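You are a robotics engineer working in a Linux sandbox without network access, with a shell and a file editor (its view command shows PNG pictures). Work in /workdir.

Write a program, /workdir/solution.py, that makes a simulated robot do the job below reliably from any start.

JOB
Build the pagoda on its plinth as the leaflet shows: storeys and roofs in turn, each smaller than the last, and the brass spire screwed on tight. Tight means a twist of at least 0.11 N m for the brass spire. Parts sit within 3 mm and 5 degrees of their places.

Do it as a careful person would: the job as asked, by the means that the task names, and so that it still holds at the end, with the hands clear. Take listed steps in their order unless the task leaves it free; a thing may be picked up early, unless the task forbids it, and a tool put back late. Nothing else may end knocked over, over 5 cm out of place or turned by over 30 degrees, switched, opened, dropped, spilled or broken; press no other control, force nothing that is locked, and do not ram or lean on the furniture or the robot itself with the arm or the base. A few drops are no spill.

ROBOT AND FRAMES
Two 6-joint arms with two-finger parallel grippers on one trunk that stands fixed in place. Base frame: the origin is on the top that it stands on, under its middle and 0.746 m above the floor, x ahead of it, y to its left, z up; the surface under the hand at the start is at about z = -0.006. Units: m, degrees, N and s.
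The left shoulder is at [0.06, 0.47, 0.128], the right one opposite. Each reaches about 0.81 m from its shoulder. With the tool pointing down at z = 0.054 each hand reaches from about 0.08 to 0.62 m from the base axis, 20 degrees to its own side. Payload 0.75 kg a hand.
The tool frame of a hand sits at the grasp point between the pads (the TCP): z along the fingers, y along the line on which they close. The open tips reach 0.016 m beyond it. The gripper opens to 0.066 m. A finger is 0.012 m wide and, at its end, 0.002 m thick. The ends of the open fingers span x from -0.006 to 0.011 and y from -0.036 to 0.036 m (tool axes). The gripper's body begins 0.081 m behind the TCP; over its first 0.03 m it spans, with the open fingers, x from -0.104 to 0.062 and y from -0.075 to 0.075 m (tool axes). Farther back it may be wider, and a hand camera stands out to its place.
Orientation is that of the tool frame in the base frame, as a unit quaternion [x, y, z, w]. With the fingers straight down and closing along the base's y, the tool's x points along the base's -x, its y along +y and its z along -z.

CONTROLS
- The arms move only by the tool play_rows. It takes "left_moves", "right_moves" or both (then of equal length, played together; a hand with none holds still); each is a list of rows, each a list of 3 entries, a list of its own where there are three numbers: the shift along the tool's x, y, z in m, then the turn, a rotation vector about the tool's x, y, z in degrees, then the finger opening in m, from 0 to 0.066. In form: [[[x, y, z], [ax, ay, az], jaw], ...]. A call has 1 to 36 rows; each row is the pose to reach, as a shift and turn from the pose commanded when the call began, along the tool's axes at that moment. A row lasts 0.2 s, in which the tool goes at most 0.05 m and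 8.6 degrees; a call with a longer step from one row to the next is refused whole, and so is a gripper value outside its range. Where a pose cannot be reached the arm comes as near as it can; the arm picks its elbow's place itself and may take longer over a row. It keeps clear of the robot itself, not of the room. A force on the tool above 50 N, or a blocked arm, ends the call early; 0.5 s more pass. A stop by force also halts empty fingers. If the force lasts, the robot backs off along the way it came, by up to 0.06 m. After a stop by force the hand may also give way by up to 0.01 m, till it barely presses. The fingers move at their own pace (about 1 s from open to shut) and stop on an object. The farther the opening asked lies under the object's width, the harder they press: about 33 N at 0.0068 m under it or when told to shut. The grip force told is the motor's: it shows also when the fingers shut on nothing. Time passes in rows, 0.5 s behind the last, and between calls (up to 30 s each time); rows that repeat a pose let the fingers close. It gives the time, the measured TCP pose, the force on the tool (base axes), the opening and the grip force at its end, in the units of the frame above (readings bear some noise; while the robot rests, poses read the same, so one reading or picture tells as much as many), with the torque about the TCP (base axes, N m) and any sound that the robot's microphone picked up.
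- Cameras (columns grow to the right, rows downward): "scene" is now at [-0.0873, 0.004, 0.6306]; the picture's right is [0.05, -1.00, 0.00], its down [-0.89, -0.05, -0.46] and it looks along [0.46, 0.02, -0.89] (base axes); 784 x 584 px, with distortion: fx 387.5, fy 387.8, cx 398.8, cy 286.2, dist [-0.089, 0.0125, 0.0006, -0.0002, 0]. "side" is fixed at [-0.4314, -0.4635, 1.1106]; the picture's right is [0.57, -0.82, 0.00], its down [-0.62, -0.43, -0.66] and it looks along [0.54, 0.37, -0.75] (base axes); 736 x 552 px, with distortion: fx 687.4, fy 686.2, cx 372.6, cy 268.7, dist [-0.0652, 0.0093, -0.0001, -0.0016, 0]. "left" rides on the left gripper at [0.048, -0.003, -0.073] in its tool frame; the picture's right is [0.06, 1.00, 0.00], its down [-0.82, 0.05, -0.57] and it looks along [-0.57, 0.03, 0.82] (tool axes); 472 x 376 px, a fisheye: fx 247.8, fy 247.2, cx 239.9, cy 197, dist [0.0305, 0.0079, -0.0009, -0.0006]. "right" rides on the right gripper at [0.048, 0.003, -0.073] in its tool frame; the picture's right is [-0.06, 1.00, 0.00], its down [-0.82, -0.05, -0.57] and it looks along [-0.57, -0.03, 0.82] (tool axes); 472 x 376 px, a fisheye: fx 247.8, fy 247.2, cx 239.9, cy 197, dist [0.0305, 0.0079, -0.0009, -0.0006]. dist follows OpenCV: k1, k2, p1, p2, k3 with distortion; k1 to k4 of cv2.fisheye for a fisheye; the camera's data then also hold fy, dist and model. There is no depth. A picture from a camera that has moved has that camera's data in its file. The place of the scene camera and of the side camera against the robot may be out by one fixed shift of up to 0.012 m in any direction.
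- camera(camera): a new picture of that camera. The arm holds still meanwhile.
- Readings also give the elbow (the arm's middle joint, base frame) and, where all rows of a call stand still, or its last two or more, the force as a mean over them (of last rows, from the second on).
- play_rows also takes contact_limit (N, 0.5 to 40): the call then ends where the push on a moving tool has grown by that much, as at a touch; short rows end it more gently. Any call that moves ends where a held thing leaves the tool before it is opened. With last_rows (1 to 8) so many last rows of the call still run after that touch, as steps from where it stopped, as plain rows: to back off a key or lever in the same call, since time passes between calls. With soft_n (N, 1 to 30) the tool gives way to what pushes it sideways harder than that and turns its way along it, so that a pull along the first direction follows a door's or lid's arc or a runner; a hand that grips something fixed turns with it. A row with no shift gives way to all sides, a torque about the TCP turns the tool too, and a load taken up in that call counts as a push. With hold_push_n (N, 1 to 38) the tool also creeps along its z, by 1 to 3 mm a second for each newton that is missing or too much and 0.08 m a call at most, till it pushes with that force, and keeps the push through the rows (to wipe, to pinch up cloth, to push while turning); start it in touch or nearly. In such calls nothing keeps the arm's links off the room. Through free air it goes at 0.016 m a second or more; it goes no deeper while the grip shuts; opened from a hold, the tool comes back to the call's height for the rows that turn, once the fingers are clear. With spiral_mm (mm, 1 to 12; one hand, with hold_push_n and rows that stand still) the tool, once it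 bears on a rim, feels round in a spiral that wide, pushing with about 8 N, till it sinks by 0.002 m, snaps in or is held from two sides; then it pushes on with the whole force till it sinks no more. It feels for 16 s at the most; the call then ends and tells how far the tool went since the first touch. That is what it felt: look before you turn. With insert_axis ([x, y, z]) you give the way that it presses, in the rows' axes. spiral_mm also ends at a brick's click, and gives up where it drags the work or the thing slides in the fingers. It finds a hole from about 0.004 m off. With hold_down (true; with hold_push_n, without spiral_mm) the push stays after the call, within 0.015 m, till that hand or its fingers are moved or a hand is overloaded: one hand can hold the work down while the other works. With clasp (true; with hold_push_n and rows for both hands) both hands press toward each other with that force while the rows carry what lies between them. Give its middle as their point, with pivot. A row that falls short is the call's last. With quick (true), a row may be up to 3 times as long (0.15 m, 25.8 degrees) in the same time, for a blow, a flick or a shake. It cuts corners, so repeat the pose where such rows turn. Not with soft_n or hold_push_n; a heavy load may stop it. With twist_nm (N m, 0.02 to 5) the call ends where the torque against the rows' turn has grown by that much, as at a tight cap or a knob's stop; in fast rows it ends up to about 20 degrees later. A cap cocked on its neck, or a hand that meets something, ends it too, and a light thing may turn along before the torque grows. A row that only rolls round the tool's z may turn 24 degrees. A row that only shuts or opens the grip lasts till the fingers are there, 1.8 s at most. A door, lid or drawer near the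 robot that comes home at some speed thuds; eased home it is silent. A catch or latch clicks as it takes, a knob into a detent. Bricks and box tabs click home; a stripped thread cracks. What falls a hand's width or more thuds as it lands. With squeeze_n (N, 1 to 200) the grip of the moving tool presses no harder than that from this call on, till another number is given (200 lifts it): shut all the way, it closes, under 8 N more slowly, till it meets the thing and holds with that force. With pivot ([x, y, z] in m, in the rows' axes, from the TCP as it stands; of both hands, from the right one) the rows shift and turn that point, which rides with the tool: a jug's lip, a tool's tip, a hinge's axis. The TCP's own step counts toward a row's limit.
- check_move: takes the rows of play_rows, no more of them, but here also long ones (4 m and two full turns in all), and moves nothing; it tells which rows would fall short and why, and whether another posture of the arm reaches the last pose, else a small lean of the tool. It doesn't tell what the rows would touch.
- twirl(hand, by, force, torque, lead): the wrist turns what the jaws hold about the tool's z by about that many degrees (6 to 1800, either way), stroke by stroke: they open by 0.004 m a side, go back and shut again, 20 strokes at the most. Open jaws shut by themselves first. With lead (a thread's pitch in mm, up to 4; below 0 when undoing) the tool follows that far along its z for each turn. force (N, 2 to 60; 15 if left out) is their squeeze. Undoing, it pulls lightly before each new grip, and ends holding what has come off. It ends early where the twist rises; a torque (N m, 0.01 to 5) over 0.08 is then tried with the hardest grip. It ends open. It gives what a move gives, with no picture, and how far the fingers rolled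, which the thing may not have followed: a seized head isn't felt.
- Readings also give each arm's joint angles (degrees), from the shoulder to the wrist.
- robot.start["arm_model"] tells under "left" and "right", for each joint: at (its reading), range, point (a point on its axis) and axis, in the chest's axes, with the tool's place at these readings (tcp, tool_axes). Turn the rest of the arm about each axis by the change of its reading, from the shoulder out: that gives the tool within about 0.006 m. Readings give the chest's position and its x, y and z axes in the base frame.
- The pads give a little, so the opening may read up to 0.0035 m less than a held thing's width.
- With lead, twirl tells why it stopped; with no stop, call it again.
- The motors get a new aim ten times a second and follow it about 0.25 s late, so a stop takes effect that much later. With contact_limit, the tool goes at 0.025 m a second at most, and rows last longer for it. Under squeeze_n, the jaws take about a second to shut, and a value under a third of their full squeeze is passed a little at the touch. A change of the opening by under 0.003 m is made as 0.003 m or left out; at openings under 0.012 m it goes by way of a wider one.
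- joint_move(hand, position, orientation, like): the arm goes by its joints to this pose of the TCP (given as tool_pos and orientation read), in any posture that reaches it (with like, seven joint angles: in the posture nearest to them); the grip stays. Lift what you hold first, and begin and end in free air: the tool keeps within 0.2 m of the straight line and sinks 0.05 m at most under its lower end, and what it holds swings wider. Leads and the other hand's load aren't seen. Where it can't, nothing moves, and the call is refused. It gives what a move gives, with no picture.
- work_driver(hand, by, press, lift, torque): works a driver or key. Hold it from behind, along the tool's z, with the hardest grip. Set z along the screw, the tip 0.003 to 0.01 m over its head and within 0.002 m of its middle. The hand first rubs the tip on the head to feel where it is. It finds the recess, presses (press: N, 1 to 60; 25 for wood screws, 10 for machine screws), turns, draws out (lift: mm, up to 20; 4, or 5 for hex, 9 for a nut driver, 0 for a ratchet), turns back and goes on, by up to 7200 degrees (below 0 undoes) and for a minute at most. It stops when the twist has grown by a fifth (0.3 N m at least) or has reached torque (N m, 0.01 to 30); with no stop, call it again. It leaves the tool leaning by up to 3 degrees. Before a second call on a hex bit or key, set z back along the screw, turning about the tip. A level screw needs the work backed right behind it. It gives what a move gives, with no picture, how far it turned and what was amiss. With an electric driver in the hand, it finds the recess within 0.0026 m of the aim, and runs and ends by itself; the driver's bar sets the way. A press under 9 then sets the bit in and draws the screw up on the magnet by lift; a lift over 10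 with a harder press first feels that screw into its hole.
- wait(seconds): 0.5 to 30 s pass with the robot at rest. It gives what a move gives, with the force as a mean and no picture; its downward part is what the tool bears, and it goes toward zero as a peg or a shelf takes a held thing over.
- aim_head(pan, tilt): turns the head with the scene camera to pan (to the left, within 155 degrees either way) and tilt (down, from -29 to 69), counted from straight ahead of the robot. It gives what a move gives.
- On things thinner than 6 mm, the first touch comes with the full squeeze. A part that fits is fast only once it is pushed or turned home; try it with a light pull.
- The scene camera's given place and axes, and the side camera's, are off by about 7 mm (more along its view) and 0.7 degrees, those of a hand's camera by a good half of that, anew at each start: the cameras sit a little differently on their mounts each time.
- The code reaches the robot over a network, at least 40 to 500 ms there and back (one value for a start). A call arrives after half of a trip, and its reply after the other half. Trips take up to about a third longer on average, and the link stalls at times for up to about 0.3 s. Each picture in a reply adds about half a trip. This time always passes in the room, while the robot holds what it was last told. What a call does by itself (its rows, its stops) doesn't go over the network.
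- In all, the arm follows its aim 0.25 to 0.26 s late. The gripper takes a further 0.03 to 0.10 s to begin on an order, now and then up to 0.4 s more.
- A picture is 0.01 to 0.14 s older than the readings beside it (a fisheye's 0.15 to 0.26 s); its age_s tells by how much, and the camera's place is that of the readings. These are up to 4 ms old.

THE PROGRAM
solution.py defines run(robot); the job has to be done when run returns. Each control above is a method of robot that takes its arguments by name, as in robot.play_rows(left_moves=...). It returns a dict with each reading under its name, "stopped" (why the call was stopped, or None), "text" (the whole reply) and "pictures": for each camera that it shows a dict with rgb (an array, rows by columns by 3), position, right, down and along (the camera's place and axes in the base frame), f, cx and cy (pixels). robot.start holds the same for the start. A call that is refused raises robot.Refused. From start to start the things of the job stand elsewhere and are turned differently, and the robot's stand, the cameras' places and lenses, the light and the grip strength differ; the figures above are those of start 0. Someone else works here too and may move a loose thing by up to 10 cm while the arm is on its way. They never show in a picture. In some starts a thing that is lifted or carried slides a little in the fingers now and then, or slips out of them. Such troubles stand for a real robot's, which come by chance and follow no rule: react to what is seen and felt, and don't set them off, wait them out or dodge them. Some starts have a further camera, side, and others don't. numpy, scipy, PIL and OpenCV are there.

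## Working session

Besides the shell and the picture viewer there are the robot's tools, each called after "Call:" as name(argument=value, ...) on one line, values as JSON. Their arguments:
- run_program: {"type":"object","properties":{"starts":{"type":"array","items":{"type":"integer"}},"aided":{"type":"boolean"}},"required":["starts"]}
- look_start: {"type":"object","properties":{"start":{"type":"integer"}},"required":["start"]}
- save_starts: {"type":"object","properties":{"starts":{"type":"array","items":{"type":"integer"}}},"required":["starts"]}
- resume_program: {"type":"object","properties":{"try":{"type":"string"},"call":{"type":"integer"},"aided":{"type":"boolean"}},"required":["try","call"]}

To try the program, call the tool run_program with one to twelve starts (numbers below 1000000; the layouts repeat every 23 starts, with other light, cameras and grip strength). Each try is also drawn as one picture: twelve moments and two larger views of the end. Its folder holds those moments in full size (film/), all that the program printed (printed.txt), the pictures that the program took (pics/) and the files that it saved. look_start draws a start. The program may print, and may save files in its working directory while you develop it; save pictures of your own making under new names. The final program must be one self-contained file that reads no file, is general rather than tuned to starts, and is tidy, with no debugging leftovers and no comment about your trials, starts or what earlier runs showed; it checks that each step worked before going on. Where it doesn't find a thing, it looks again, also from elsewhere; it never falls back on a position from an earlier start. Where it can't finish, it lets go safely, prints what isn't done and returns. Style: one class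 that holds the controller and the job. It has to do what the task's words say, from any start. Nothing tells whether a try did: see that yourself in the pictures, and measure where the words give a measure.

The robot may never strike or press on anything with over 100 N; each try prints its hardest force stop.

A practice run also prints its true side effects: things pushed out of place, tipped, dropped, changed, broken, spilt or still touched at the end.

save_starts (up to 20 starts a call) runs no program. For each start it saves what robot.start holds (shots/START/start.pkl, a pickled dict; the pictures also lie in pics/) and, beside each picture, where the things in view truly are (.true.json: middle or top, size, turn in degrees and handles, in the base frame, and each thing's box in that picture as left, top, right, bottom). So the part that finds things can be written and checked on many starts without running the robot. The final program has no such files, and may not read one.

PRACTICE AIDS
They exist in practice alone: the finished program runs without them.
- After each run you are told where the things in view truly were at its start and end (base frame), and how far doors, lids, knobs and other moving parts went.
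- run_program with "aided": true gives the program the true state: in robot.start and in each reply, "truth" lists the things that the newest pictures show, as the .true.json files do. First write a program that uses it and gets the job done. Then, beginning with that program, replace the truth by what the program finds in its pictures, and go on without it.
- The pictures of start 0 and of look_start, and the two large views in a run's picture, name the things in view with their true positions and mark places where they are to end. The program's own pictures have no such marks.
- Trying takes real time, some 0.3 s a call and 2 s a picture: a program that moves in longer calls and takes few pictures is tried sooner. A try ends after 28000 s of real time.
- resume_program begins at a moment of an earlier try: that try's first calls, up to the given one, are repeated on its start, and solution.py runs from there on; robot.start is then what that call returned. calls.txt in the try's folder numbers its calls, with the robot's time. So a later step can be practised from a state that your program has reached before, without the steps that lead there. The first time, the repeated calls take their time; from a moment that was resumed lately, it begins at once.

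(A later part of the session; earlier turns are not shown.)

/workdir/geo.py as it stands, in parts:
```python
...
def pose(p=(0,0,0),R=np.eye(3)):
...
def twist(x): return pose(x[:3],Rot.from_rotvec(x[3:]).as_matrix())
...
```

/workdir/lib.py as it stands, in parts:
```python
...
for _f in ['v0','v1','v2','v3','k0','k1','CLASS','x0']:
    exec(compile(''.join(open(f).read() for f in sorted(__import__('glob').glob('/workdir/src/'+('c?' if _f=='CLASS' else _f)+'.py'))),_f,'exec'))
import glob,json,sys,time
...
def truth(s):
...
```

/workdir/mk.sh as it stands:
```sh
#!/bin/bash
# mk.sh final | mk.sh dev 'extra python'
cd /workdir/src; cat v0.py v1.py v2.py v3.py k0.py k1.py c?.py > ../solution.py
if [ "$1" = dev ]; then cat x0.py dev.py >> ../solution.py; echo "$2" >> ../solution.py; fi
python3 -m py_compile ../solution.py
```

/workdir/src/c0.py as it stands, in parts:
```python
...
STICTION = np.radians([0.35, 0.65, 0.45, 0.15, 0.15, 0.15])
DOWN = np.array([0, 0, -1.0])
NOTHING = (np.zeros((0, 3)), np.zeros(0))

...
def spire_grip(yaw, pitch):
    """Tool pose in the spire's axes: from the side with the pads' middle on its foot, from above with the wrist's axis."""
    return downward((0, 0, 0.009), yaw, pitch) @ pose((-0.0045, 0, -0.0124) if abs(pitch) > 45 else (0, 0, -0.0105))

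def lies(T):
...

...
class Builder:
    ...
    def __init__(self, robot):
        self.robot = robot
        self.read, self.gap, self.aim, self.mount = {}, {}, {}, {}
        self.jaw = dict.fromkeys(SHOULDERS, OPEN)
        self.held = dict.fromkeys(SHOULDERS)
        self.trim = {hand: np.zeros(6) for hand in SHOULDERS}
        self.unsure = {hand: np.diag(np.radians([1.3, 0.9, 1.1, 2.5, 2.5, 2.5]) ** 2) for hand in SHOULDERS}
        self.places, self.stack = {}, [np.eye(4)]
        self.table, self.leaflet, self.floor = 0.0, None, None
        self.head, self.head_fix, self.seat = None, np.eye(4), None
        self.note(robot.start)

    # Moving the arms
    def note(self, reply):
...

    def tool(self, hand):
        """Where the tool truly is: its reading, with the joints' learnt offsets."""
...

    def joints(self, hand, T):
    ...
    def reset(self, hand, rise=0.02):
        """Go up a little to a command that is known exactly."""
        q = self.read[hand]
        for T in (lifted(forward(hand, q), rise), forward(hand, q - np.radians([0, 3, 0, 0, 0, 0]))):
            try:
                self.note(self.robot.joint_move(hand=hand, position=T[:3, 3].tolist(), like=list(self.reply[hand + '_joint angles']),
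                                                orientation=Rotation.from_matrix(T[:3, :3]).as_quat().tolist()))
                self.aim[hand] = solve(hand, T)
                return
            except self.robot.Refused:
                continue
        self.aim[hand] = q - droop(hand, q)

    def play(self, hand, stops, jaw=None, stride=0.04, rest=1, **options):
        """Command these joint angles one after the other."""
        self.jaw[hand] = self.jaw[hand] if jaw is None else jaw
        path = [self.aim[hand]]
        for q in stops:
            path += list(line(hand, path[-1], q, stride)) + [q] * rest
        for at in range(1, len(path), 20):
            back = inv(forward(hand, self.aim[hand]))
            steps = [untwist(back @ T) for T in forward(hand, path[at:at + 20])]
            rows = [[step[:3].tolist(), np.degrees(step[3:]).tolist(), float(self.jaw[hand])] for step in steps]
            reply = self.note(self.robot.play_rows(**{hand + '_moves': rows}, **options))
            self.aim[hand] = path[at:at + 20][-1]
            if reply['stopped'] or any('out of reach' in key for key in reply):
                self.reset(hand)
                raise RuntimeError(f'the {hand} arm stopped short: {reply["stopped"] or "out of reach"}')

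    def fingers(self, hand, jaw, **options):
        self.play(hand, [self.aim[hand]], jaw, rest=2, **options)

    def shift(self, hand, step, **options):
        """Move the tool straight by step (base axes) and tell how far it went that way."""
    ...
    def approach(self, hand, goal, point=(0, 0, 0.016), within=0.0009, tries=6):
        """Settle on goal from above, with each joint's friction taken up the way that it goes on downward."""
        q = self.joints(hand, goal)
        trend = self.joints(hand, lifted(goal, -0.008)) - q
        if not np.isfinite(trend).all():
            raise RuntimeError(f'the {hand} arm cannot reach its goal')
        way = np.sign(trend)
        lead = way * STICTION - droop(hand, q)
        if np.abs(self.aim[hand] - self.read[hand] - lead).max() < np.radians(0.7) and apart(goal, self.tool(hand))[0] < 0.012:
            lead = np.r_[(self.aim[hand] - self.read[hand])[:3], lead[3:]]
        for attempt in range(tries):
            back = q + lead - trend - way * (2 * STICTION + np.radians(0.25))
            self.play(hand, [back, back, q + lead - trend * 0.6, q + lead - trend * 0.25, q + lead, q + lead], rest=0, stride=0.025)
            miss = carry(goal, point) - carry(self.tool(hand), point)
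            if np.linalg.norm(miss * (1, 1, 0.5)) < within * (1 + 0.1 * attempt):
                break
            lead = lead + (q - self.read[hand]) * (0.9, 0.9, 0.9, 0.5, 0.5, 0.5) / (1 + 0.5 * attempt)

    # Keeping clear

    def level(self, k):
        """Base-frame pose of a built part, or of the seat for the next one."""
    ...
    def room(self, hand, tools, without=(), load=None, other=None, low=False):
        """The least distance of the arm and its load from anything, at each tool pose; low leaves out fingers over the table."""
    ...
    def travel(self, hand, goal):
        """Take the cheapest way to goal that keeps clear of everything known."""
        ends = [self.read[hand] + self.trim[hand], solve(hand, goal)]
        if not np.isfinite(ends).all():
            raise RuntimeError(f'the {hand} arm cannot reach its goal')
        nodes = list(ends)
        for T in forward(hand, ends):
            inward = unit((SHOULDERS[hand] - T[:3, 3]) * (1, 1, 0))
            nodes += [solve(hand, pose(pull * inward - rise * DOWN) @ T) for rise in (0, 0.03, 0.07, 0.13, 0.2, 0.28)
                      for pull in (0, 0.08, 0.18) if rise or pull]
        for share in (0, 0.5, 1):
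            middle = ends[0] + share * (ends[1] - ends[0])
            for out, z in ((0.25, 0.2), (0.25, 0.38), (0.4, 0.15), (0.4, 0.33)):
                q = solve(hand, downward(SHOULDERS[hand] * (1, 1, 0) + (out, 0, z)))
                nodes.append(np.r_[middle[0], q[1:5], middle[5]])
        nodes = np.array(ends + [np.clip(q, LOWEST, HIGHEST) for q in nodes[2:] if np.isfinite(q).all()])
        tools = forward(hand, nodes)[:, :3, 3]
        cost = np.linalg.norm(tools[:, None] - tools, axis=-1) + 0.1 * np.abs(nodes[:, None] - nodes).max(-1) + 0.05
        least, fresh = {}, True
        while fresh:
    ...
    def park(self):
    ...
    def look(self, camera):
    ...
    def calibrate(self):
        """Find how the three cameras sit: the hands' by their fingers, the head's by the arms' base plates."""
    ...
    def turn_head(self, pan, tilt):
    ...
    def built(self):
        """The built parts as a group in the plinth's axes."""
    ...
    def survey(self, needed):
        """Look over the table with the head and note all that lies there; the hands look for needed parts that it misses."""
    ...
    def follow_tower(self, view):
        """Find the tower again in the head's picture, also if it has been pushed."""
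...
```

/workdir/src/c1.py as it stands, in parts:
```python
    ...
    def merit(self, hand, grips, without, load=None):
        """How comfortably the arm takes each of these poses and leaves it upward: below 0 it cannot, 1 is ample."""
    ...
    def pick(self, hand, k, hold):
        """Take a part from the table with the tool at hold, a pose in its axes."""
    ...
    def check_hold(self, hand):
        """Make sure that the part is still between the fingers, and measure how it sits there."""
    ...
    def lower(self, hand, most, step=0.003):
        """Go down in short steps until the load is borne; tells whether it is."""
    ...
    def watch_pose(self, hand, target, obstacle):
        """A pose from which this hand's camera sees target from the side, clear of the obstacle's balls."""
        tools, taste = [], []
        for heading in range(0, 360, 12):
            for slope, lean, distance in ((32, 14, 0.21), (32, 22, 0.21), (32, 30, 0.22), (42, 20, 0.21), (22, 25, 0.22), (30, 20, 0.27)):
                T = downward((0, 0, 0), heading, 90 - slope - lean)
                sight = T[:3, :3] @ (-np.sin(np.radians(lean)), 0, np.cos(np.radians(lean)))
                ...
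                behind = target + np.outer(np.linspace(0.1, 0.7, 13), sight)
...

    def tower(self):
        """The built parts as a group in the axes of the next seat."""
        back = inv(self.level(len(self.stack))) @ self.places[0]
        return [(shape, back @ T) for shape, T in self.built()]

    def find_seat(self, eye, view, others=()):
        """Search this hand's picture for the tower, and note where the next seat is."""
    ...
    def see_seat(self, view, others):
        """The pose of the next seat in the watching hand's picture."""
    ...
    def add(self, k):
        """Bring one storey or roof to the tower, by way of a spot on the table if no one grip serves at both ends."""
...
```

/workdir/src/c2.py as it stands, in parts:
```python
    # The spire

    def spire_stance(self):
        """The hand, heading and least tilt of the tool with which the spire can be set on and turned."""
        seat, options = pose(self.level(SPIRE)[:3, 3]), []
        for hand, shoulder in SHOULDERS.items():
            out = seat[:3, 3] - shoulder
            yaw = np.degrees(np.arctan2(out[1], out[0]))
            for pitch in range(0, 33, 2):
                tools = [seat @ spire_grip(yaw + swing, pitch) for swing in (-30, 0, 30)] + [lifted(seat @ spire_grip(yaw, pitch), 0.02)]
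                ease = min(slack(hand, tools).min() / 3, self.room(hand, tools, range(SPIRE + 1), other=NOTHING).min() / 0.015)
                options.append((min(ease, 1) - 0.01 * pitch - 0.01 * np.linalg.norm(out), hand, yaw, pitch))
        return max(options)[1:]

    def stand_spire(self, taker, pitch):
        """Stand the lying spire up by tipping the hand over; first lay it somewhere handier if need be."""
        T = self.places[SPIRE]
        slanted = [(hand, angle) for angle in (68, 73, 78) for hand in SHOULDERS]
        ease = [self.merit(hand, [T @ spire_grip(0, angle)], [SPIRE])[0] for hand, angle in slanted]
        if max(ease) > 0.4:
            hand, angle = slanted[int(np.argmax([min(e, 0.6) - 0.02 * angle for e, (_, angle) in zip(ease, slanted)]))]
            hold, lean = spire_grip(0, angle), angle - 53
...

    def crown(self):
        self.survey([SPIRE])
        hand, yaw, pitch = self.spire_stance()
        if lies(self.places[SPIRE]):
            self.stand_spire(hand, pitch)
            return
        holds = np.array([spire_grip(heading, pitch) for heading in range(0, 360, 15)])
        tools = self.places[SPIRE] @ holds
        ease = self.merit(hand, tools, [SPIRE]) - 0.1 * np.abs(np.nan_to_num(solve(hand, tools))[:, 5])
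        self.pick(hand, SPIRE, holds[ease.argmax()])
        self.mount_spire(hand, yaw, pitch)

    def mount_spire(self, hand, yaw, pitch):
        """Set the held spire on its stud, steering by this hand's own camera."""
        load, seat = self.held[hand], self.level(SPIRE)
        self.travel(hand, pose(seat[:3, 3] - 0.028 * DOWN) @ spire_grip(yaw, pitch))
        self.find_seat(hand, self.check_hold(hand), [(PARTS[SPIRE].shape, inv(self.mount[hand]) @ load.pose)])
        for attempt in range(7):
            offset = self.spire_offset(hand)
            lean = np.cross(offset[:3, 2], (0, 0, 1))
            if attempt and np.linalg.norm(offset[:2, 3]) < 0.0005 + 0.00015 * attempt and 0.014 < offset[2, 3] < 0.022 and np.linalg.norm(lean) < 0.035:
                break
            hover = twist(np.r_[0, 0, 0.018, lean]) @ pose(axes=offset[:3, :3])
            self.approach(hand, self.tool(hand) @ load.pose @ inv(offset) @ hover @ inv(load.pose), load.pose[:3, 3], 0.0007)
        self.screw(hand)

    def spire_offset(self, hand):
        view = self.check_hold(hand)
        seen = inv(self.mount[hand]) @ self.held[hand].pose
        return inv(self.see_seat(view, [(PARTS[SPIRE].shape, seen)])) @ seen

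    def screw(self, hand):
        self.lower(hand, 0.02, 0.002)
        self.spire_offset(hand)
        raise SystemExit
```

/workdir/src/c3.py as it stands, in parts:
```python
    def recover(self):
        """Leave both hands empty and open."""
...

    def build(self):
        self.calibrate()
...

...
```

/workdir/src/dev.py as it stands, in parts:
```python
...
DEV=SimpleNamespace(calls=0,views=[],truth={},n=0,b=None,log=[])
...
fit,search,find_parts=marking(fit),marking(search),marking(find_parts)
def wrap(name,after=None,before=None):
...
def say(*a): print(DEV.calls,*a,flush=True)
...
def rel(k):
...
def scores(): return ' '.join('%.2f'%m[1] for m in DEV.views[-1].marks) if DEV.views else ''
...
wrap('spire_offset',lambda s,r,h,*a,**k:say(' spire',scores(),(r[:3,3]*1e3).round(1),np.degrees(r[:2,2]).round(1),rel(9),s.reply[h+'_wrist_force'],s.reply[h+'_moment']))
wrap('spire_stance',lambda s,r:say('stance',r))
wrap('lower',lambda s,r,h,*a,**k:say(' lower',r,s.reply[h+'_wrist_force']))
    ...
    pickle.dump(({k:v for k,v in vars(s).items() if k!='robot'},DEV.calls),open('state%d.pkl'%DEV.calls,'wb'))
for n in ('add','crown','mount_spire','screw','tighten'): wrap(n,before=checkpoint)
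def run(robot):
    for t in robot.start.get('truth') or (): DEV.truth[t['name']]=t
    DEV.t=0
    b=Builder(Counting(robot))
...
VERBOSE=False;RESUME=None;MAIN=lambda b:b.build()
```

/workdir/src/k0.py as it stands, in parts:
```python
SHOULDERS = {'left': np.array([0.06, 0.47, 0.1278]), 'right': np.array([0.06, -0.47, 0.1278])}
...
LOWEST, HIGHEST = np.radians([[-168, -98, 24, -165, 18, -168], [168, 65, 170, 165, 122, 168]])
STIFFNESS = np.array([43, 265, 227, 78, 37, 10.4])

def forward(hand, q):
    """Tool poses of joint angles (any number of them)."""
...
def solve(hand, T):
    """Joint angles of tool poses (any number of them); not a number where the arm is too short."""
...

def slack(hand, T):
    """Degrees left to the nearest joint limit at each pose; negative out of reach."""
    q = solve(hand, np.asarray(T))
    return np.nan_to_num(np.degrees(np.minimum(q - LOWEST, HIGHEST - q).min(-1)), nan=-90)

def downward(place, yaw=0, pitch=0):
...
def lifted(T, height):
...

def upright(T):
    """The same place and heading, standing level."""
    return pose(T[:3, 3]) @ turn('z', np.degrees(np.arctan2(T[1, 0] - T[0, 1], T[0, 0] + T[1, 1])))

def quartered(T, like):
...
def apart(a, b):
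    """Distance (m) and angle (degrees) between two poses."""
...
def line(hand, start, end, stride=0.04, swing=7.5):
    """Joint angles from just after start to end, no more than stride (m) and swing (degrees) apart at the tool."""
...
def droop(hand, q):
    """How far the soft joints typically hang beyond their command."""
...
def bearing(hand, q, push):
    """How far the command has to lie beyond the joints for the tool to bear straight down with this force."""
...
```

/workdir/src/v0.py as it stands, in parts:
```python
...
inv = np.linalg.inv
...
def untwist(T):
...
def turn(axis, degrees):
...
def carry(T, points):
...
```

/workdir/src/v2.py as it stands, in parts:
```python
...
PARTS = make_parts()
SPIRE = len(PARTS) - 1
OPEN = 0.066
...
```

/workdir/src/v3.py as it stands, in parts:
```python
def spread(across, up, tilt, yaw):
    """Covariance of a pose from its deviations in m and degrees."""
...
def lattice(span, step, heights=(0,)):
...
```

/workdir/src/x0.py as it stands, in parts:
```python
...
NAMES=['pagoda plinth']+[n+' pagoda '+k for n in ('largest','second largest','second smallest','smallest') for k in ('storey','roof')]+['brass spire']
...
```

```bash
cd /workdir && python3 - <<'E'
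import re
def sub(f,a,b,n=1):
    s=open(f).read();assert a in s,(f,a);open(f,'w').write(s.replace(a,b,n))
c0='src/c0.py'
sub(c0,'''    return downward((0, 0, 0.009), yaw, pitch) @ pose((-0.0045, 0, -0.0124) if abs(pitch) > 45 else (0, 0, -0.0105))
''','''    if abs(pitch) > 45:
        return downward((0, 0, 0.009), yaw, pitch) @ pose((-0.0045, 0, -0.0124))
    return downward((0, 0, 0.0085 + 0.008 * np.sin(np.radians(pitch))), yaw, pitch) @ pose((0, 0, -0.0105))
''')
sub(c0,'''        self.head, self.head_fix, self.seat = None, np.eye(4), None
''','''        self.head, self.head_fix, self.seat = None, np.eye(4), None
        self.clasp, self.tight, self.wound = None, False, 0.0
''')
sub(c0,'''        q = self.read[hand]
        for T in (lifted(''','''        if not self.held[hand] and self.jaw[hand] < OPEN:
            self.jaw[hand] = OPEN
            self.note(self.robot.play_rows(**{hand + '_moves': [[[0, 0, 0], [0, 0, 0], OPEN]] * 2}))
        q = self.read[hand]
        for T in (lifted(''')
s=open(c0).read()
a=s.index('    def play(');b=s.index('    def fingers(')
s=s[:a]+'''    def follow(self, hand, path, **options):
        """Command these joint angles, one a row; tells whether a stop on torque ended that."""
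        if not np.isfinite(path).all():
            raise RuntimeError(f'the {hand} arm is at the end of its reach')
        path = np.clip(path, *STOPS)
        for at in range(0, len(path), 20):
            back = inv(forward(hand, self.aim[hand]))
            steps = [untwist(back @ T) for T in forward(hand, path[at:at + 20])]
            rows = [[step[:3].tolist(), np.degrees(step[3:]).tolist(), float(self.jaw[hand])] for step in steps]
            reply = self.note(self.robot.play_rows(**{hand + '_moves': rows}, **options))
            self.aim[hand] = path[at:at + 20][-1]
            if 'torque grew' in (reply['stopped'] or ''):
                self.aim[hand] = self.read[hand]
                return True
            if reply['stopped'] or any('out of reach' in key for key in reply):
                self.reset(hand)
                raise RuntimeError(f'the {hand} arm stopped short: {reply["stopped"] or "out of reach"}')
        return False

    def play(self, hand, stops, jaw=None, stride=0.04, rest=1, **options):
        """Go through these joint angles one after the other."""
        self.jaw[hand] = self.jaw[hand] if jaw is None else jaw
        path = [self.aim[hand]]
        for q in stops:
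            path += list(line(hand, path[-1], q, stride)) + [q] * rest
        self.follow(hand, path[1:], **options)

'''+s[b:]
s=s.replace('''            lead = lead + (q - self.read[hand]) * (0.9, 0.9, 0.9, 0.5, 0.5, 0.5) / (1 + 0.5 * attempt)
''','''            lead = lead + (q - self.read[hand]) * (0.9, 0.9, 0.9, 0.5, 0.5, 0.5) / (1 + 0.5 * attempt)
        return way * STICTION
''')
s=s.replace('''                      for pull in (0, 0.08, 0.18) if rise or pull]
''','''                      for pull in (0, 0.08, 0.18) if rise or pull]
            nodes += [solve(hand, pose(side * np.cross(T[:3, 1], DOWN) - 0.02 * DOWN) @ T) for side in (-0.07, 0.07)]
''')
open(c0,'w').write(s)
k0='src/k0.py'
sub(k0,'STIFFNESS =','STOPS = np.radians([[-174, -103, 15, -174, 5, -174], [174, 69, 177, 174, 125, 174]])\nSTIFFNESS =')
sub(k0,'''def slack(hand, T):
    """Degrees left to the nearest joint limit at each pose; negative out of reach."""
    q = solve(hand, np.asarray(T))''','''def slack(hand, T, trim=0):
    """Degrees left to the nearest joint limit at each pose; negative out of reach."""
    q = solve(hand, np.asarray(T)) - trim''')
sub(k0,'''def upright(T):
    """The same place and heading, standing level."""
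    return pose(T[:3, 3]) @ turn('z', np.degrees(np.arctan2(T[1, 0] - T[0, 1], T[0, 0] + T[1, 1])))
''','''def heading(T):
    """Degrees by which a pose is turned about the vertical."""
    return np.degrees(np.arctan2(T[1, 0] - T[0, 1], T[0, 0] + T[1, 1]))

def upright(T):
    """The same place and heading, standing level."""
    return pose(T[:3, 3]) @ turn('z', heading(T))
''')
s=open('src/c1.py').read()
s=s.replace('for heading in range(0, 360, 12)','for yaw in range(0, 360, 12)').replace('downward((0, 0, 0), heading, 90','downward((0, 0, 0), yaw, 90')
open('src/c1.py','w').write(s)
s=open('src/c2.py').read()
a=s.index('    def stand_spire(');b=s.index('    def crown(')
stand=s[a:b]
open('src/c2.py','w').write('''    # The spire

    def stance(self, hand, rise):
        """Heading, tilt and swing either way with which the tool can turn the spire, and go up by rise."""
        axis, options = pose(self.level(SPIRE)[:3, 3]), []
        out = axis[:3, 3] - SHOULDERS[hand]
        yaw = np.degrees(np.arctan2(out[1], out[0]))
        for pitch in range(0, 31, 5):
            for swing in range(20, 151, 10):
                tools = [lifted(axis, z) @ spire_grip(yaw + a, pitch) for a in np.linspace(-swing, swing, 7) for z in (0, 0.012)]
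                tools.append(lifted(axis, rise) @ spire_grip(yaw, pitch))
                ease = min(slack(hand, tools, self.trim[hand]).min() / 2, self.room(hand, tools, range(SPIRE + 1), other=NOTHING).min() / 0.015)
                options.append((200 * min(ease, 1) + swing - 1.8 * pitch, yaw, pitch, swing))
                if ease < 1:
                    break
        return max(options)[1:]

    def nearer_hand(self):
        return min(SHOULDERS, key=lambda hand: np.linalg.norm(self.places[0][:3, 3] - SHOULDERS[hand]))

'''+stand+'''    def crown(self):
        """Take the spire one step nearer to its stud: onto its foot, or from there onto the tower."""
        self.survey([SPIRE])
        hand = self.nearer_hand()
        yaw, pitch, _ = self.stance(hand, 0.035)
        if lies(self.places[SPIRE]):
            self.stand_spire(hand, pitch)
            return
        holds = np.array([spire_grip(a, pitch) for a in range(0, 360, 15)])
        tools = self.places[SPIRE] @ holds
        ease = self.merit(hand, tools, [SPIRE]) - 0.1 * np.abs(np.nan_to_num(solve(hand, tools))[:, 5])
        self.pick(hand, SPIRE, holds[ease.argmax()])
        self.travel(hand, pose(self.level(SPIRE)[:3, 3] - 0.028 * DOWN) @ spire_grip(yaw, pitch))
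        self.mount_spire(hand)

    def spire_offset(self, hand):
        """The held spire's pose in the axes of its seat, as this hand's own camera sees the two."""
        view = self.check_hold(hand)
        seen = inv(self.mount[hand]) @ self.held[hand].pose
        return inv(self.see_seat(view, [(PARTS[SPIRE].shape, seen)])) @ seen

    def mount_spire(self, hand):
        """Set the held spire on its stud, and let go once it has sunk onto the thread."""
        load = self.held[hand]
        self.find_seat(hand, self.check_hold(hand), [(PARTS[SPIRE].shape, inv(self.mount[hand]) @ load.pose)])
        for attempt in range(30):
            offset = self.spire_offset(hand)
            aside, height, lean = np.linalg.norm(offset[:2, 3]), offset[2, 3], np.cross(offset[:3, 2], (0, 0, 1))
            if height < 0.0085 and aside < 0.002:
                self.held[hand] = None
                self.stack.append(self.stack[-1] @ pose((0, 0, PARTS[SPIRE - 1].rise)))
                self.fingers(hand, OPEN)
                return
            if attempt and 0.0105 < height < 0.016 and aside < min(0.0006 + 0.0001 * attempt, 0.0012) and np.linalg.norm(lean) < 0.04:
                self.lower(hand, height, 0.0025)
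            else:
                hover = twist(np.r_[0, 0, 0.013, lean]) @ pose(axes=offset[:3, :3])
                self.approach(hand, self.tool(hand) @ load.pose @ inv(offset) @ hover @ inv(load.pose), load.pose[:3, 3], 0.0007)
        raise RuntimeError('the spire does not go onto its stud')

    # Screwing

    def see_top(self, hand, span=0.006):
        """Note where the top roof is in this hand's picture; tells how high the spire stands over it."""
        view, roof, spire = self.look(hand), PARTS[SPIRE - 1], PARTS[SPIRE].shape
        group = [(roof.shape, pose((0, 0, -roof.rise)))]
        found = search(view, group, [self.seat @ turn('z', a) for a in range(-24, 25, 6)], lattice(span, 0.002, (-span / 2, 0, span / 2)),
                       spread(0.003, 0.003, 1, 4), [(spire, inv(view.pose) @ lifted(self.seat, 0.003))])
        if found.score < 0.4:
            raise RuntimeError('the top roof is not as expected')
        self.seat = view.pose @ found.pose
        stands = search(view, [(spire, np.eye(4))], [lifted(self.seat, 0.004)], lattice(0, 1, np.arange(-0.004, 0.0041, 0.001)),
                        spread(0.0002, 0.002, 0.7, 0.1), [(roof.shape, found.pose @ group[0][1])])
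        if stands.score < 0.35:
            raise RuntimeError('the spire is not on its stud')
        self.seat = upright(self.seat)
        return (inv(found.pose) @ stands.pose)[2, 3]

    def reach_top(self, hand, yaw, pitch):
        """Bring the open fingers to both sides of the spire."""
        if apart(self.tool(hand), self.level(SPIRE))[0] > 0.05:
            self.seat = self.level(SPIRE)
            self.travel(hand, pose(self.seat[:3, 3] - 0.012 * DOWN) @ spire_grip(yaw, pitch))
        self.see_top(hand, 0.014)
        now = heading(self.tool(hand) @ inv(spire_grip(yaw, 0)))
        self.clasp = SimpleNamespace(axis=pose(self.seat[:3, 3] - 0.006 * DOWN), yaw=yaw + now, pitch=pitch, slip=np.zeros(6), lead=np.zeros(6))

    def clasp_top(self, hand, height, width):
        """Shut the fingers on the tower's axis, this high over the spire's seat."""
        clasp = self.clasp
        clasp.axis = pose(self.seat[:3, 3] - height * DOWN)
        goal = clasp.axis @ spire_grip(clasp.yaw, clasp.pitch)
        clasp.slip, q = self.approach(hand, goal, (0, 0, 0.0105), 0.001), self.joints(hand, goal)
        clasp.lead = self.aim[hand] - q + droop(hand, q) - clasp.slip
        self.fingers(hand, 0)
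        if not -0.005 < self.gap[hand] - width < 0.001:
            raise RuntimeError('the fingers missed the top of the tower')

    def swivel(self, hand, yaw, push, step=7.5, **options):
        """Turn the tool about the tower's axis to this heading, step degrees a row, bearing down with push."""
        clasp, path = self.clasp, []
        yaws = np.r_[np.linspace(clasp.yaw, yaw, int(abs(yaw - clasp.yaw) / step) + 2), yaw]
        tools = np.array([clasp.axis @ spire_grip(a, clasp.pitch) for a in yaws])
        angles = self.joints(hand, tools)
        for q, change in zip(angles, np.diff(angles, axis=0, prepend=angles[:1])):
            clasp.slip = np.clip(clasp.slip + 3 * change, -STICTION, STICTION)
            path.append(q + clasp.lead + clasp.slip - droop(hand, q) + bearing(hand, q, push))
        clasp.yaw = yaw
        if self.follow(hand, list(line(hand, self.aim[hand], path[0])) + path[1:], **options):
            clasp.yaw = np.interp(self.read[hand][5], angles[:, 5], yaws)

    def stroke(self, hand, end, step):
        """Turn the gripped spire on to the heading end; tells whether it has come tight before."""
        strained = 0
        while self.clasp.yaw - end > 0.5:
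            torque = -np.array(self.reply[hand + '_moment']) @ forward(hand, self.read[hand])[:3, 2]
            strained = strained + 1 if torque > SNUG else 0
            if torque > TIGHT or strained > 8:
                return True
            self.swivel(hand, max(end, self.clasp.yaw - (2 if strained else 16.9 * step)), 8, step, twist_nm=0.1)
        return False

    def screw(self):
        """Screw the spire down stroke by stroke until it sits on the roof and is tight."""
        hand = self.nearer_hand()
        yaw, pitch, swing = self.stance(hand, 0.012)
        self.reach_top(hand, yaw, pitch)
        for _ in range(int(9 * 180 / swing)):
            self.swivel(hand, yaw + swing, -4)
            height = np.clip(self.see_top(hand), 0, 0.007)
            self.clasp_top(hand, height, PARTS[SPIRE].width)
            firm = self.stroke(hand, yaw - swing, 6 if height > 0.003 else 2.5)
            self.swivel(hand, self.clasp.yaw, 0)
            self.fingers(hand, OPEN)
            if firm:
                self.swivel(hand, yaw, -6)
                self.tight = self.see_top(hand) < 0.002
                break
        if not self.tight:
            raise RuntimeError('the spire does not screw down')

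    def inspect(self):
        """Measure with the head how each roof is turned against the plinth; tells the largest twist."""
        self.park()
        self.turn_head(0, 62)
        view = self.look('scene')
        self.follow_tower(view)
        seen = [self.level(k) for k in range(SPIRE + 1)]
        for k in [8, 6, 4, 2, 0] * 2:
            others = [(PARTS[j].shape, inv(view.pose) @ T) for j, T in enumerate(seen) if j != k]
            found = search(view, [(PARTS[k].shape, np.eye(4))], [self.level(k) @ turn('z', a) for a in range(-4 * k, 4 * k + 1, 4)],
                           lattice(0.004, 0.002), spread(0.002, 0.001, 0.3, 4), others)
            if found.score < 0.3:
                raise RuntimeError(f'the {PARTS[k].name} is not as expected')
            seen[k] = view.pose @ found.pose
        twists = np.interp(range(SPIRE + 1), range(0, SPIRE, 2), [heading(inv(seen[0]) @ T) for T in seen[:SPIRE:2]])
        self.places[0] = pose(self.places[0][:3, 3]) @ turn('z', heading(seen[0]))
        self.stack = [pose(T[:3, 3]) @ turn('z', a) for T, a in zip(self.stack, twists)]
        self.wound = max(self.wound, abs(twists[-1]))
        return np.abs(twists).max()

    def straighten(self):
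        """Undo the twist that screwing leaves in the pegs' play, by turning the top roof to and fro ever less."""
        hand, roof, twisted = self.nearer_hand(), PARTS[SPIRE - 1], heading(self.stack[SPIRE])
        axis = pose(self.level(SPIRE)[:3, 3])
        swings = np.clip(self.wound, 16, 23) / 8 * np.array([7, -6, 5, -4, 3, -2, 1, 0])

        def ease(yaw, pitch):
            tools = [lifted(axis, z) @ spire_grip(yaw + a, pitch) for a in (twisted, *swings[:2]) for z in (-0.012, 0.02)]
            return min(slack(hand, tools).min() / 8, self.room(hand, tools, range(SPIRE + 1)).min() / 0.02, 1) - 0.01 * pitch

        yaw, pitch = max(((heading(self.places[0]) + quarter, pitch) for quarter in (0, 90, 180, 270) for pitch in range(0, 41, 5)),
                         key=lambda option: ease(*option))
        self.reach_top(hand, yaw + twisted, pitch)
        yaw += heading(inv(self.level(SPIRE)) @ self.seat)
        self.swivel(hand, yaw + twisted, 0)
        self.clasp_top(hand, -0.0115, roof.width)
        for swing in swings:
            self.swivel(hand, yaw + swing, 1, 3)
        self.fingers(hand, OPEN)
        self.stack = [pose(T[:3, 3]) for T in self.stack]
        self.shift(hand, -0.025 * DOWN)
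''')
s=open('src/c3.py').read()
a=s.index('    def build(');b=s.index('\n\ndef run(')
s=s[:a]+'''    def advance(self):
        """Do the next step of the job; tells whether all is done."""
        if len(self.stack) < SPIRE:
            self.add(len(self.stack))
        elif len(self.stack) == SPIRE:
            self.crown()
        elif not self.tight:
            self.screw()
        else:
            for _ in range(3):
                if self.inspect() < 3.5:
                    return True
                self.straighten()
            return True
        return False

    def build(self):
        self.calibrate()
        troubles, done = 0, False
        while not done and troubles < 6:
            try:
                self.recover()
                done = self.advance()
            except RuntimeError as trouble:
                troubles += 1
                print(f'Trying again: {trouble}')
        self.recover()
        self.park()
'''+s[b:]
open('src/c3.py','w').write(s)
d='src/dev.py'
sub(d,"wrap('spire_stance',lambda s,r:say('stance',r))","""wrap('stance',lambda s,r,*a:say('stance',a,r))
def yaws(): return [round((DEV.truth[NAMES[k]]['yaw']-DEV.truth[NAMES[0]]['yaw']+45)%90-45) for k in range(1,9) if NAMES[k] in DEV.truth]
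wrap('see_top',lambda s,r,h,*a:say(' top',scores(),'h %.1f'%(r*1e3),(s.seat[:3,3]*1e3).round(1),'%.1f'%heading(s.seat),rel(9),'t',DEV.t))
wrap('swivel',lambda s,r,h,yaw,push,*a,**k:say('  swivel %.1f'%s.clasp.yaw,push,((carry(s.tool(h),(0,0,.0105))-carry(s.clasp.axis@spire_grip(0,s.clasp.pitch),(0,0,.0105)))*1e3).round(1),'M %.2f'%(-np.array(s.reply[h+'_moment'])@s.tool(h)[:3,2]),s.reply[h+'_wrist_force'],s.gap[h]) if VERBOSE or abs(s.reply[h+'_moment'][2])>.13 else 0)
wrap('inspect',lambda s,r:say('inspect',scores(),np.array([heading(T) for T in s.stack[1:9]]).round(1),yaws(),rel(9)))""")
sub(d,"'screw','tighten')","'screw','straighten','inspect')")
E
./mk.sh dev 'VERBOSE=True; RESUME="/workdir/runs/016_start0/state384.pkl"
def exp(b):
    b.mount_spire("right")
    st=Builder.stance
    Builder.stance=lambda s,h,r:(st(s,h,r)[0],22,70)
    b.build()
MAIN=exp'
```

```text
(no output)
```

Call:
resume_program(try="016_start0", call=384, aided=true)

```text
start 0: the program ran to its end; ended at 663 s after 18 calls; force stops 0; side effects: gr spire is still touched; picture: runs/024_start0/film.png
truly, at the start (base frame, m): pagoda plinth middle [0.163, -0.02, 0.014], turned 166.0 degrees; largest pagoda storey middle [0.06, -0.274, 0.014], turned 168.0 degrees; largest pagoda roof middle [0.477, 0.429, 0.013], turned 164.0 degrees; second largest pagoda storey middle [0.312, 0.31, 0.014], turned 17.0 degrees; second largest pagoda roof middle [0.349, -0.035, 0.013], turned 53.0 degrees; second smallest pagoda storey middle [0.214, -0.262, 0.014], turned 155.0 degrees; second smallest pagoda roof middle [0.227, 0.208, 0.013], turned 72.0 degrees; smallest pagoda storey middle [0.543, 0.29, 0.014], turned 79.0 degrees; smallest pagoda roof middle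 [0.371, -0.3, 0.012], turned 157.0 degrees; brass spire middle [0.446, -0.126, 0.002], turned -88.0 degrees; pagoda leaflet middle [0.631, -0.016, 0.126], turned -106.0 degrees
truly, at the end (base frame, m): pagoda plinth middle [0.163, -0.02, 0.014], turned 166.0 degrees; largest pagoda roof middle [0.164, -0.02, 0.074], turned 77.0 degrees; second largest pagoda roof middle [0.164, -0.02, 0.132], turned 76.0 degrees; second smallest pagoda roof middle [0.164, -0.019, 0.19], turned -14.0 degrees; smallest pagoda roof middle [0.163, -0.018, 0.247], turned 165.0 degrees; brass spire middle [0.163, -0.018, 0.29], turned -110.0 degrees
385  hold 0.85 [ -0.8  -0.3 -18.4  -0.    0.3 -28.9] gap 0.0218
385  tower right 0.65 [-0.1 -1.4  1.  -0.1  0.2  0. ] [ 0.5 -0.4  0.4  1.  -2.6  1. ]
386  hold 0.85 [ -0.8  -0.3 -18.3  -0.    0.2 -28.8] gap 0.0218
386  spire 0.85 0.68 [ 0.1  0.6 18.4] [0.1 0.1] true [-1.  0. 17.] yaw -109.0 tilt 1 roof 166.0 0 plinth 166.0 [3.2, 8.3, 3.7] [-0.03, 0.01, 0.02]
388   approach [ 0.3 -0.2  0.1]
389  hold 0.86 [ -0.8  -0.3 -18.3  -0.    0.2 -28.7] gap 0.0218
389  spire 0.86 0.69 [-0.1 -0.2 13. ] [-0.2  0.3] true [ 0.  0. 12.] yaw -110.0 tilt 1 roof 166.0 0 plinth 166.0 [1.0, 7.8, 3.4] [-0.07, 0.02, 0.02]
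390   shift 2.7 of 2.5
391   shift 2.0 of 2.5
392   shift 1.6 of 2.5
393   shift 0.0 of 2.5
393  lower True [0.5, 6.9, 5.4]
394  hold 0.85 [ -0.9  -0.3 -17.9   0.1  -0.2 -29.1] gap 0.0218
394  spire 0.85 0.65 [-0.1 -0.4  7.3] [-1.2 -0.1] true [-1.  0.  6.] yaw -110.0 tilt 1 roof 166.0 1 plinth 166.0 [0.5, 6.9, 5.4] [-0.05, 0.04, 0.04]
395 stance ('right', 0.012) (np.float64(76.95230414231592), 0, 150)
396  top 0.56 0.79 h 6.1 [165.9 -19.3 258.1] 75.9 true [0. 0. 5.] yaw -110.0 tilt 0 roof 165.0 0 plinth 166.0 t 651.7
397   swivel 147.0 -4 [ 0.5 -0.5  2.4] M -0.07 [-2.3, -5.1, -3.0] 0.066
398  top 0.47 0.70 h 5.6 [165.4 -18.8 257.8] 76.2 true [0. 0. 5.] yaw -110.0 tilt 0 roof 165.0 0 plinth 166.0 t 655.6
401   approach [ 0.9 -0.3  0.2]
Traceback (most recent call last):
  File "solution.py", line 1492, in run
    MAIN(b)
    ~~~~^^^
  File "solution.py", line 1503, in exp
    b.build()
    ~~~~~~~^^
  File "solution.py", line 1384, in build
    done = self.advance()
  File "solution.py", line 1369, in advance
    self.screw()
    ~~~~~~~~~~^^
  File "solution.py", line 1448, in g
    r=fn(s,*a,**k)
  File "solution.py", line 1296, in screw
    firm = self.stroke(hand, yaw - swing, 6 if height > 0.003 else 2.5)
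  File "solution.py", line 1281, in stroke
    strained = strained + 1 if torque > SNUG else 0
                                        ^^^^
NameError: name 'SNUG' is not defined
402 end 663.4
```

```bash
cd /workdir && python3 - <<'E'
def sub(f,a,b,n=1):
    s=open(f).read();assert a in s,(f,a);open(f,'w').write(s.replace(a,b,n))
sub('src/c0.py','NOTHING =','SNUG, TIGHT = 0.17, 0.27\nNOTHING =')
sub('src/c1.py','''        """The built parts as a group in the axes of the next seat."""
        back = inv(self.level(len(self.stack))) @ self.places[0]
        return [(shape, back @ T) for shape, T in self.built()]''','''        """The built parts under the spire as a group in the axes of the seat on top of them."""
        back = inv(self.level(min(len(self.stack), SPIRE))) @ self.places[0]
        return [(shape, back @ T) for shape, T in self.built()[:SPIRE]]''')
s=open('src/c2.py').read()
a=s.index("        view, roof, spire = self.look(hand)");b=s.index("        if stands.score")
s=s[:a]+'''        view, tower, spire = self.look(hand), self.tower(), PARTS[SPIRE].shape
        others = [(shape, inv(view.pose) @ self.seat @ T) for shape, T in tower[:-1] + [(spire, pose((0, 0, 0.003)))]]
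        found = search(view, tower[-1:], [self.seat @ turn('z', a) for a in range(-24, 25, 6)],
                       lattice(span, 0.002, (-span / 2, 0, span / 2)), spread(0.003, 0.003, 1, 4), others)
        if found.score < 0.35:
            raise RuntimeError('the top roof is not as expected')
        self.seat = view.pose @ found.pose
        stands = search(view, [(spire, np.eye(4))], [lifted(self.seat, 0.004)], lattice(0, 1, np.arange(-0.004, 0.0041, 0.001)),
                        spread(0.0002, 0.002, 0.7, 0.1), [(shape, found.pose @ T) for shape, T in tower[-3:]])
'''+s[b:]
open('src/c2.py','w').write(s)
E
cat > ed.py <<'E'
def sub(f,a,b,n=1):
    f='/workdir/src/'+f+'.py';s=open(f).read();assert a in s,(f,a);open(f,'w').write(s.replace(a,b,n))
def between(f,a,b,new):
    f='/workdir/src/'+f+'.py';s=open(f).read();i=s.index(a);j=s.index(b,i+1) if b else len(s);open(f,'w').write(s[:i]+new+s[j:])
E
./mk.sh dev 'VERBOSE=True; RESUME="/workdir/runs/024_start0/state395.pkl"
def exp(b):
    st=Builder.stance
    Builder.stance=lambda s,h,r:(st(s,h,r)[0],22,70)
    b.build()
MAIN=exp'
```

```text
(no output)
```

Call:
resume_program(try="024_start0", call=395, aided=true)

```text
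start 0: the program ran to its end; ended at 1442 s after 408 calls; force stops 0; side effects: none; picture: runs/025_start0/film.png
truly, at the start (base frame, m): pagoda plinth middle [0.163, -0.02, 0.014], turned 166.0 degrees; largest pagoda storey middle [0.06, -0.274, 0.014], turned 168.0 degrees; largest pagoda roof middle [0.477, 0.429, 0.013], turned 164.0 degrees; second largest pagoda storey middle [0.312, 0.31, 0.014], turned 17.0 degrees; second largest pagoda roof middle [0.349, -0.035, 0.013], turned 53.0 degrees; second smallest pagoda storey middle [0.214, -0.262, 0.014], turned 155.0 degrees; second smallest pagoda roof middle [0.227, 0.208, 0.013], turned 72.0 degrees; smallest pagoda storey middle [0.543, 0.29, 0.014], turned 79.0 degrees; smallest pagoda roof middle [0.371, -0.3, 0.012], turned 157.0 degrees; brass spire middle [0.446, -0.126, 0.002], turned -88.0 degrees; pagoda leaflet middle [0.631, -0.016, 0.126], turned -106.0 degrees
truly, at the end (base frame, m): pagoda plinth middle [0.163, -0.023, 0.014], turned 162.0 degrees; largest pagoda storey middle [0.163, -0.023, 0.045], turned 162.0 degrees; largest pagoda roof middle [0.163, -0.023, 0.074], turned 72.0 degrees; second largest pagoda roof middle [0.164, -0.024, 0.132], turned 72.0 degrees; second smallest pagoda roof middle [0.163, -0.025, 0.19], turned -17.0 degrees; smallest pagoda roof middle [0.163, -0.025, 0.247], turned 163.0 degrees; brass spire middle [0.163, -0.025, 0.284], turned -112.0 degrees; notebook middle [0.521, -0.6, 0.0], turned -107.0 degrees
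57   swivel 42.7 8 [-1.6 -2.5 -0.8] M 0.31 [1.3, 0.6, 5.8] 0.0216
758   swivel 42.7 0 [-1.7 -2.1 -0.6] M 0.20 [1.0, -2.3, 0.1] 0.0216
760   swivel 77.0 -6 [-1.9 -1.7  9.9] M -0.04 [0.6, 4.0, 1.5] 0.066
761  top 0.65 0.82 h -0.3 [166.1 -22.9 257. ] 63.0 true [ 0.  0. -1.] yaw -122.0 tilt 0 roof 153.0 0 plinth 162.0 t 1352.8
763 inspect 0.49 0.50 0.55 0.63 0.56 0.59 0.32 0.56 0.63 0.56 0.59 0.32 [-1.2 -2.4 -3.3 -4.2 -6.  -7.8 -6.9 -5.9] [-6, -8, -12, -9] true [ 0.  0. -1.] yaw -122.0 tilt 0 roof 153.0 0 plinth 162.0
765  top 0.66 0.79 h -0.1 [166.4 -22.3 257.8] 63.4 true [ 0.  0. -1.] yaw -122.0 tilt 0 roof 153.0 0 plinth 162.0 t 1365.0
766   swivel 63.4 0 [-2.  -2.9 11.3] M -0.05 [-1.3, -1.8, -0.8] 0.066
770   approach [0.8 0.3 0.9]
772   swivel 83.3 1 [ 0.4 -1.1  0.6] M -0.08 [-0.3, 2.8, 2.9] 0.0268
773   swivel 57.3 1 [ 1.3 -1.7  2.2] M 0.05 [-0.7, -4.7, 0.9] 0.0268
774   swivel 79.3 1 [ 0.9 -0.9  0.9] M -0.05 [0.7, 5.2, 4.1] 0.0268
775   swivel 61.3 1 [ 1.  -2.2  1.4] M 0.06 [0.4, -2.3, -0.8] 0.0268
776   swivel 75.3 1 [ 1.1 -0.8  1.9] M -0.02 [0.0, 1.6, 0.6] 0.0268
777   swivel 65.3 1 [ 1.5 -2.1  1.4] M 0.08 [0.6, -1.1, 0.2] 0.0268
778   swivel 71.3 1 [ 1.  -1.5  1.5] M -0.06 [-0.9, -0.1, 0.2] 0.0268
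779   swivel 69.3 1 [ 2.7 -2.6  1.2] M 0.10 [-0.1, -1.8, 0.2] 0.0268
781   shift 32.3 of 25.0
783 inspect 0.58 0.58 0.52 0.52 0.53 0.62 0.60 0.53 0.52 0.53 0.62 [-1.7 -3.3 -3.1 -3.  -3.  -3.1 -3.4 -3.7] [-3, -3, -3, -3] true [ 0.  0. -1.] yaw -117.0 tilt 0 roof 159.0 0 plinth 162.0
785  top 0.65 0.75 h 0.1 [167.8 -24.8 257.5] 69.2 true [ 0.  0. -1.] yaw -117.0 tilt 0 roof 159.0 0 plinth 162.0 t 1406.8
786   swivel 69.2 0 [0.5 2.1 6. ] M -0.10 [0.9, 7.3, 3.5] 0.0658
790   approach [-0.2 -1.   0.3]
792   swivel 86.8 1 [-2.  -1.   0.4] M -0.02 [1.1, 4.6, 2.1] 0.0268
793   swivel 60.8 1 [-1.9 -1.8  2.2] M 0.04 [-0.9, -3.2, -0.5] 0.0268
794   swivel 82.8 1 [-1.8 -1.5  0.4] M -0.04 [-0.1, -1.4, 0.4] 0.0268
795   swivel 64.8 1 [-2.4 -2.8  0.8] M 0.06 [-1.2, -4.0, 0.2] 0.0268
796   swivel 78.8 1 [-2.2 -1.5  0.8] M -0.06 [0.5, 1.4, 0.9] 0.0268
797   swivel 68.8 1 [-1.6 -2.2  0.9] M 0.02 [0.1, -0.7, 0.9] 0.0268
798   swivel 74.8 1 [-2.7 -0.9  0.3] M -0.05 [-0.1, 2.9, 3.4] 0.0268
799   swivel 72.8 1 [-2.5 -1.3  0.2] M 0.02 [0.0, -0.4, 0.7] 0.0268
801   shift 32.7 of 25.0
803 inspect 0.59 0.58 0.52 0.52 0.52 0.55 0.61 0.52 0.52 0.53 0.56 [-0.7 -1.4 -1.5 -1.6 -0.9 -0.3 -0.1  0.1] [0, 0, 1, 1] true [ 0.  0. -1.] yaw -112.0 tilt 0 roof 163.0 0 plinth 162.0
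803 end 1442.1
```

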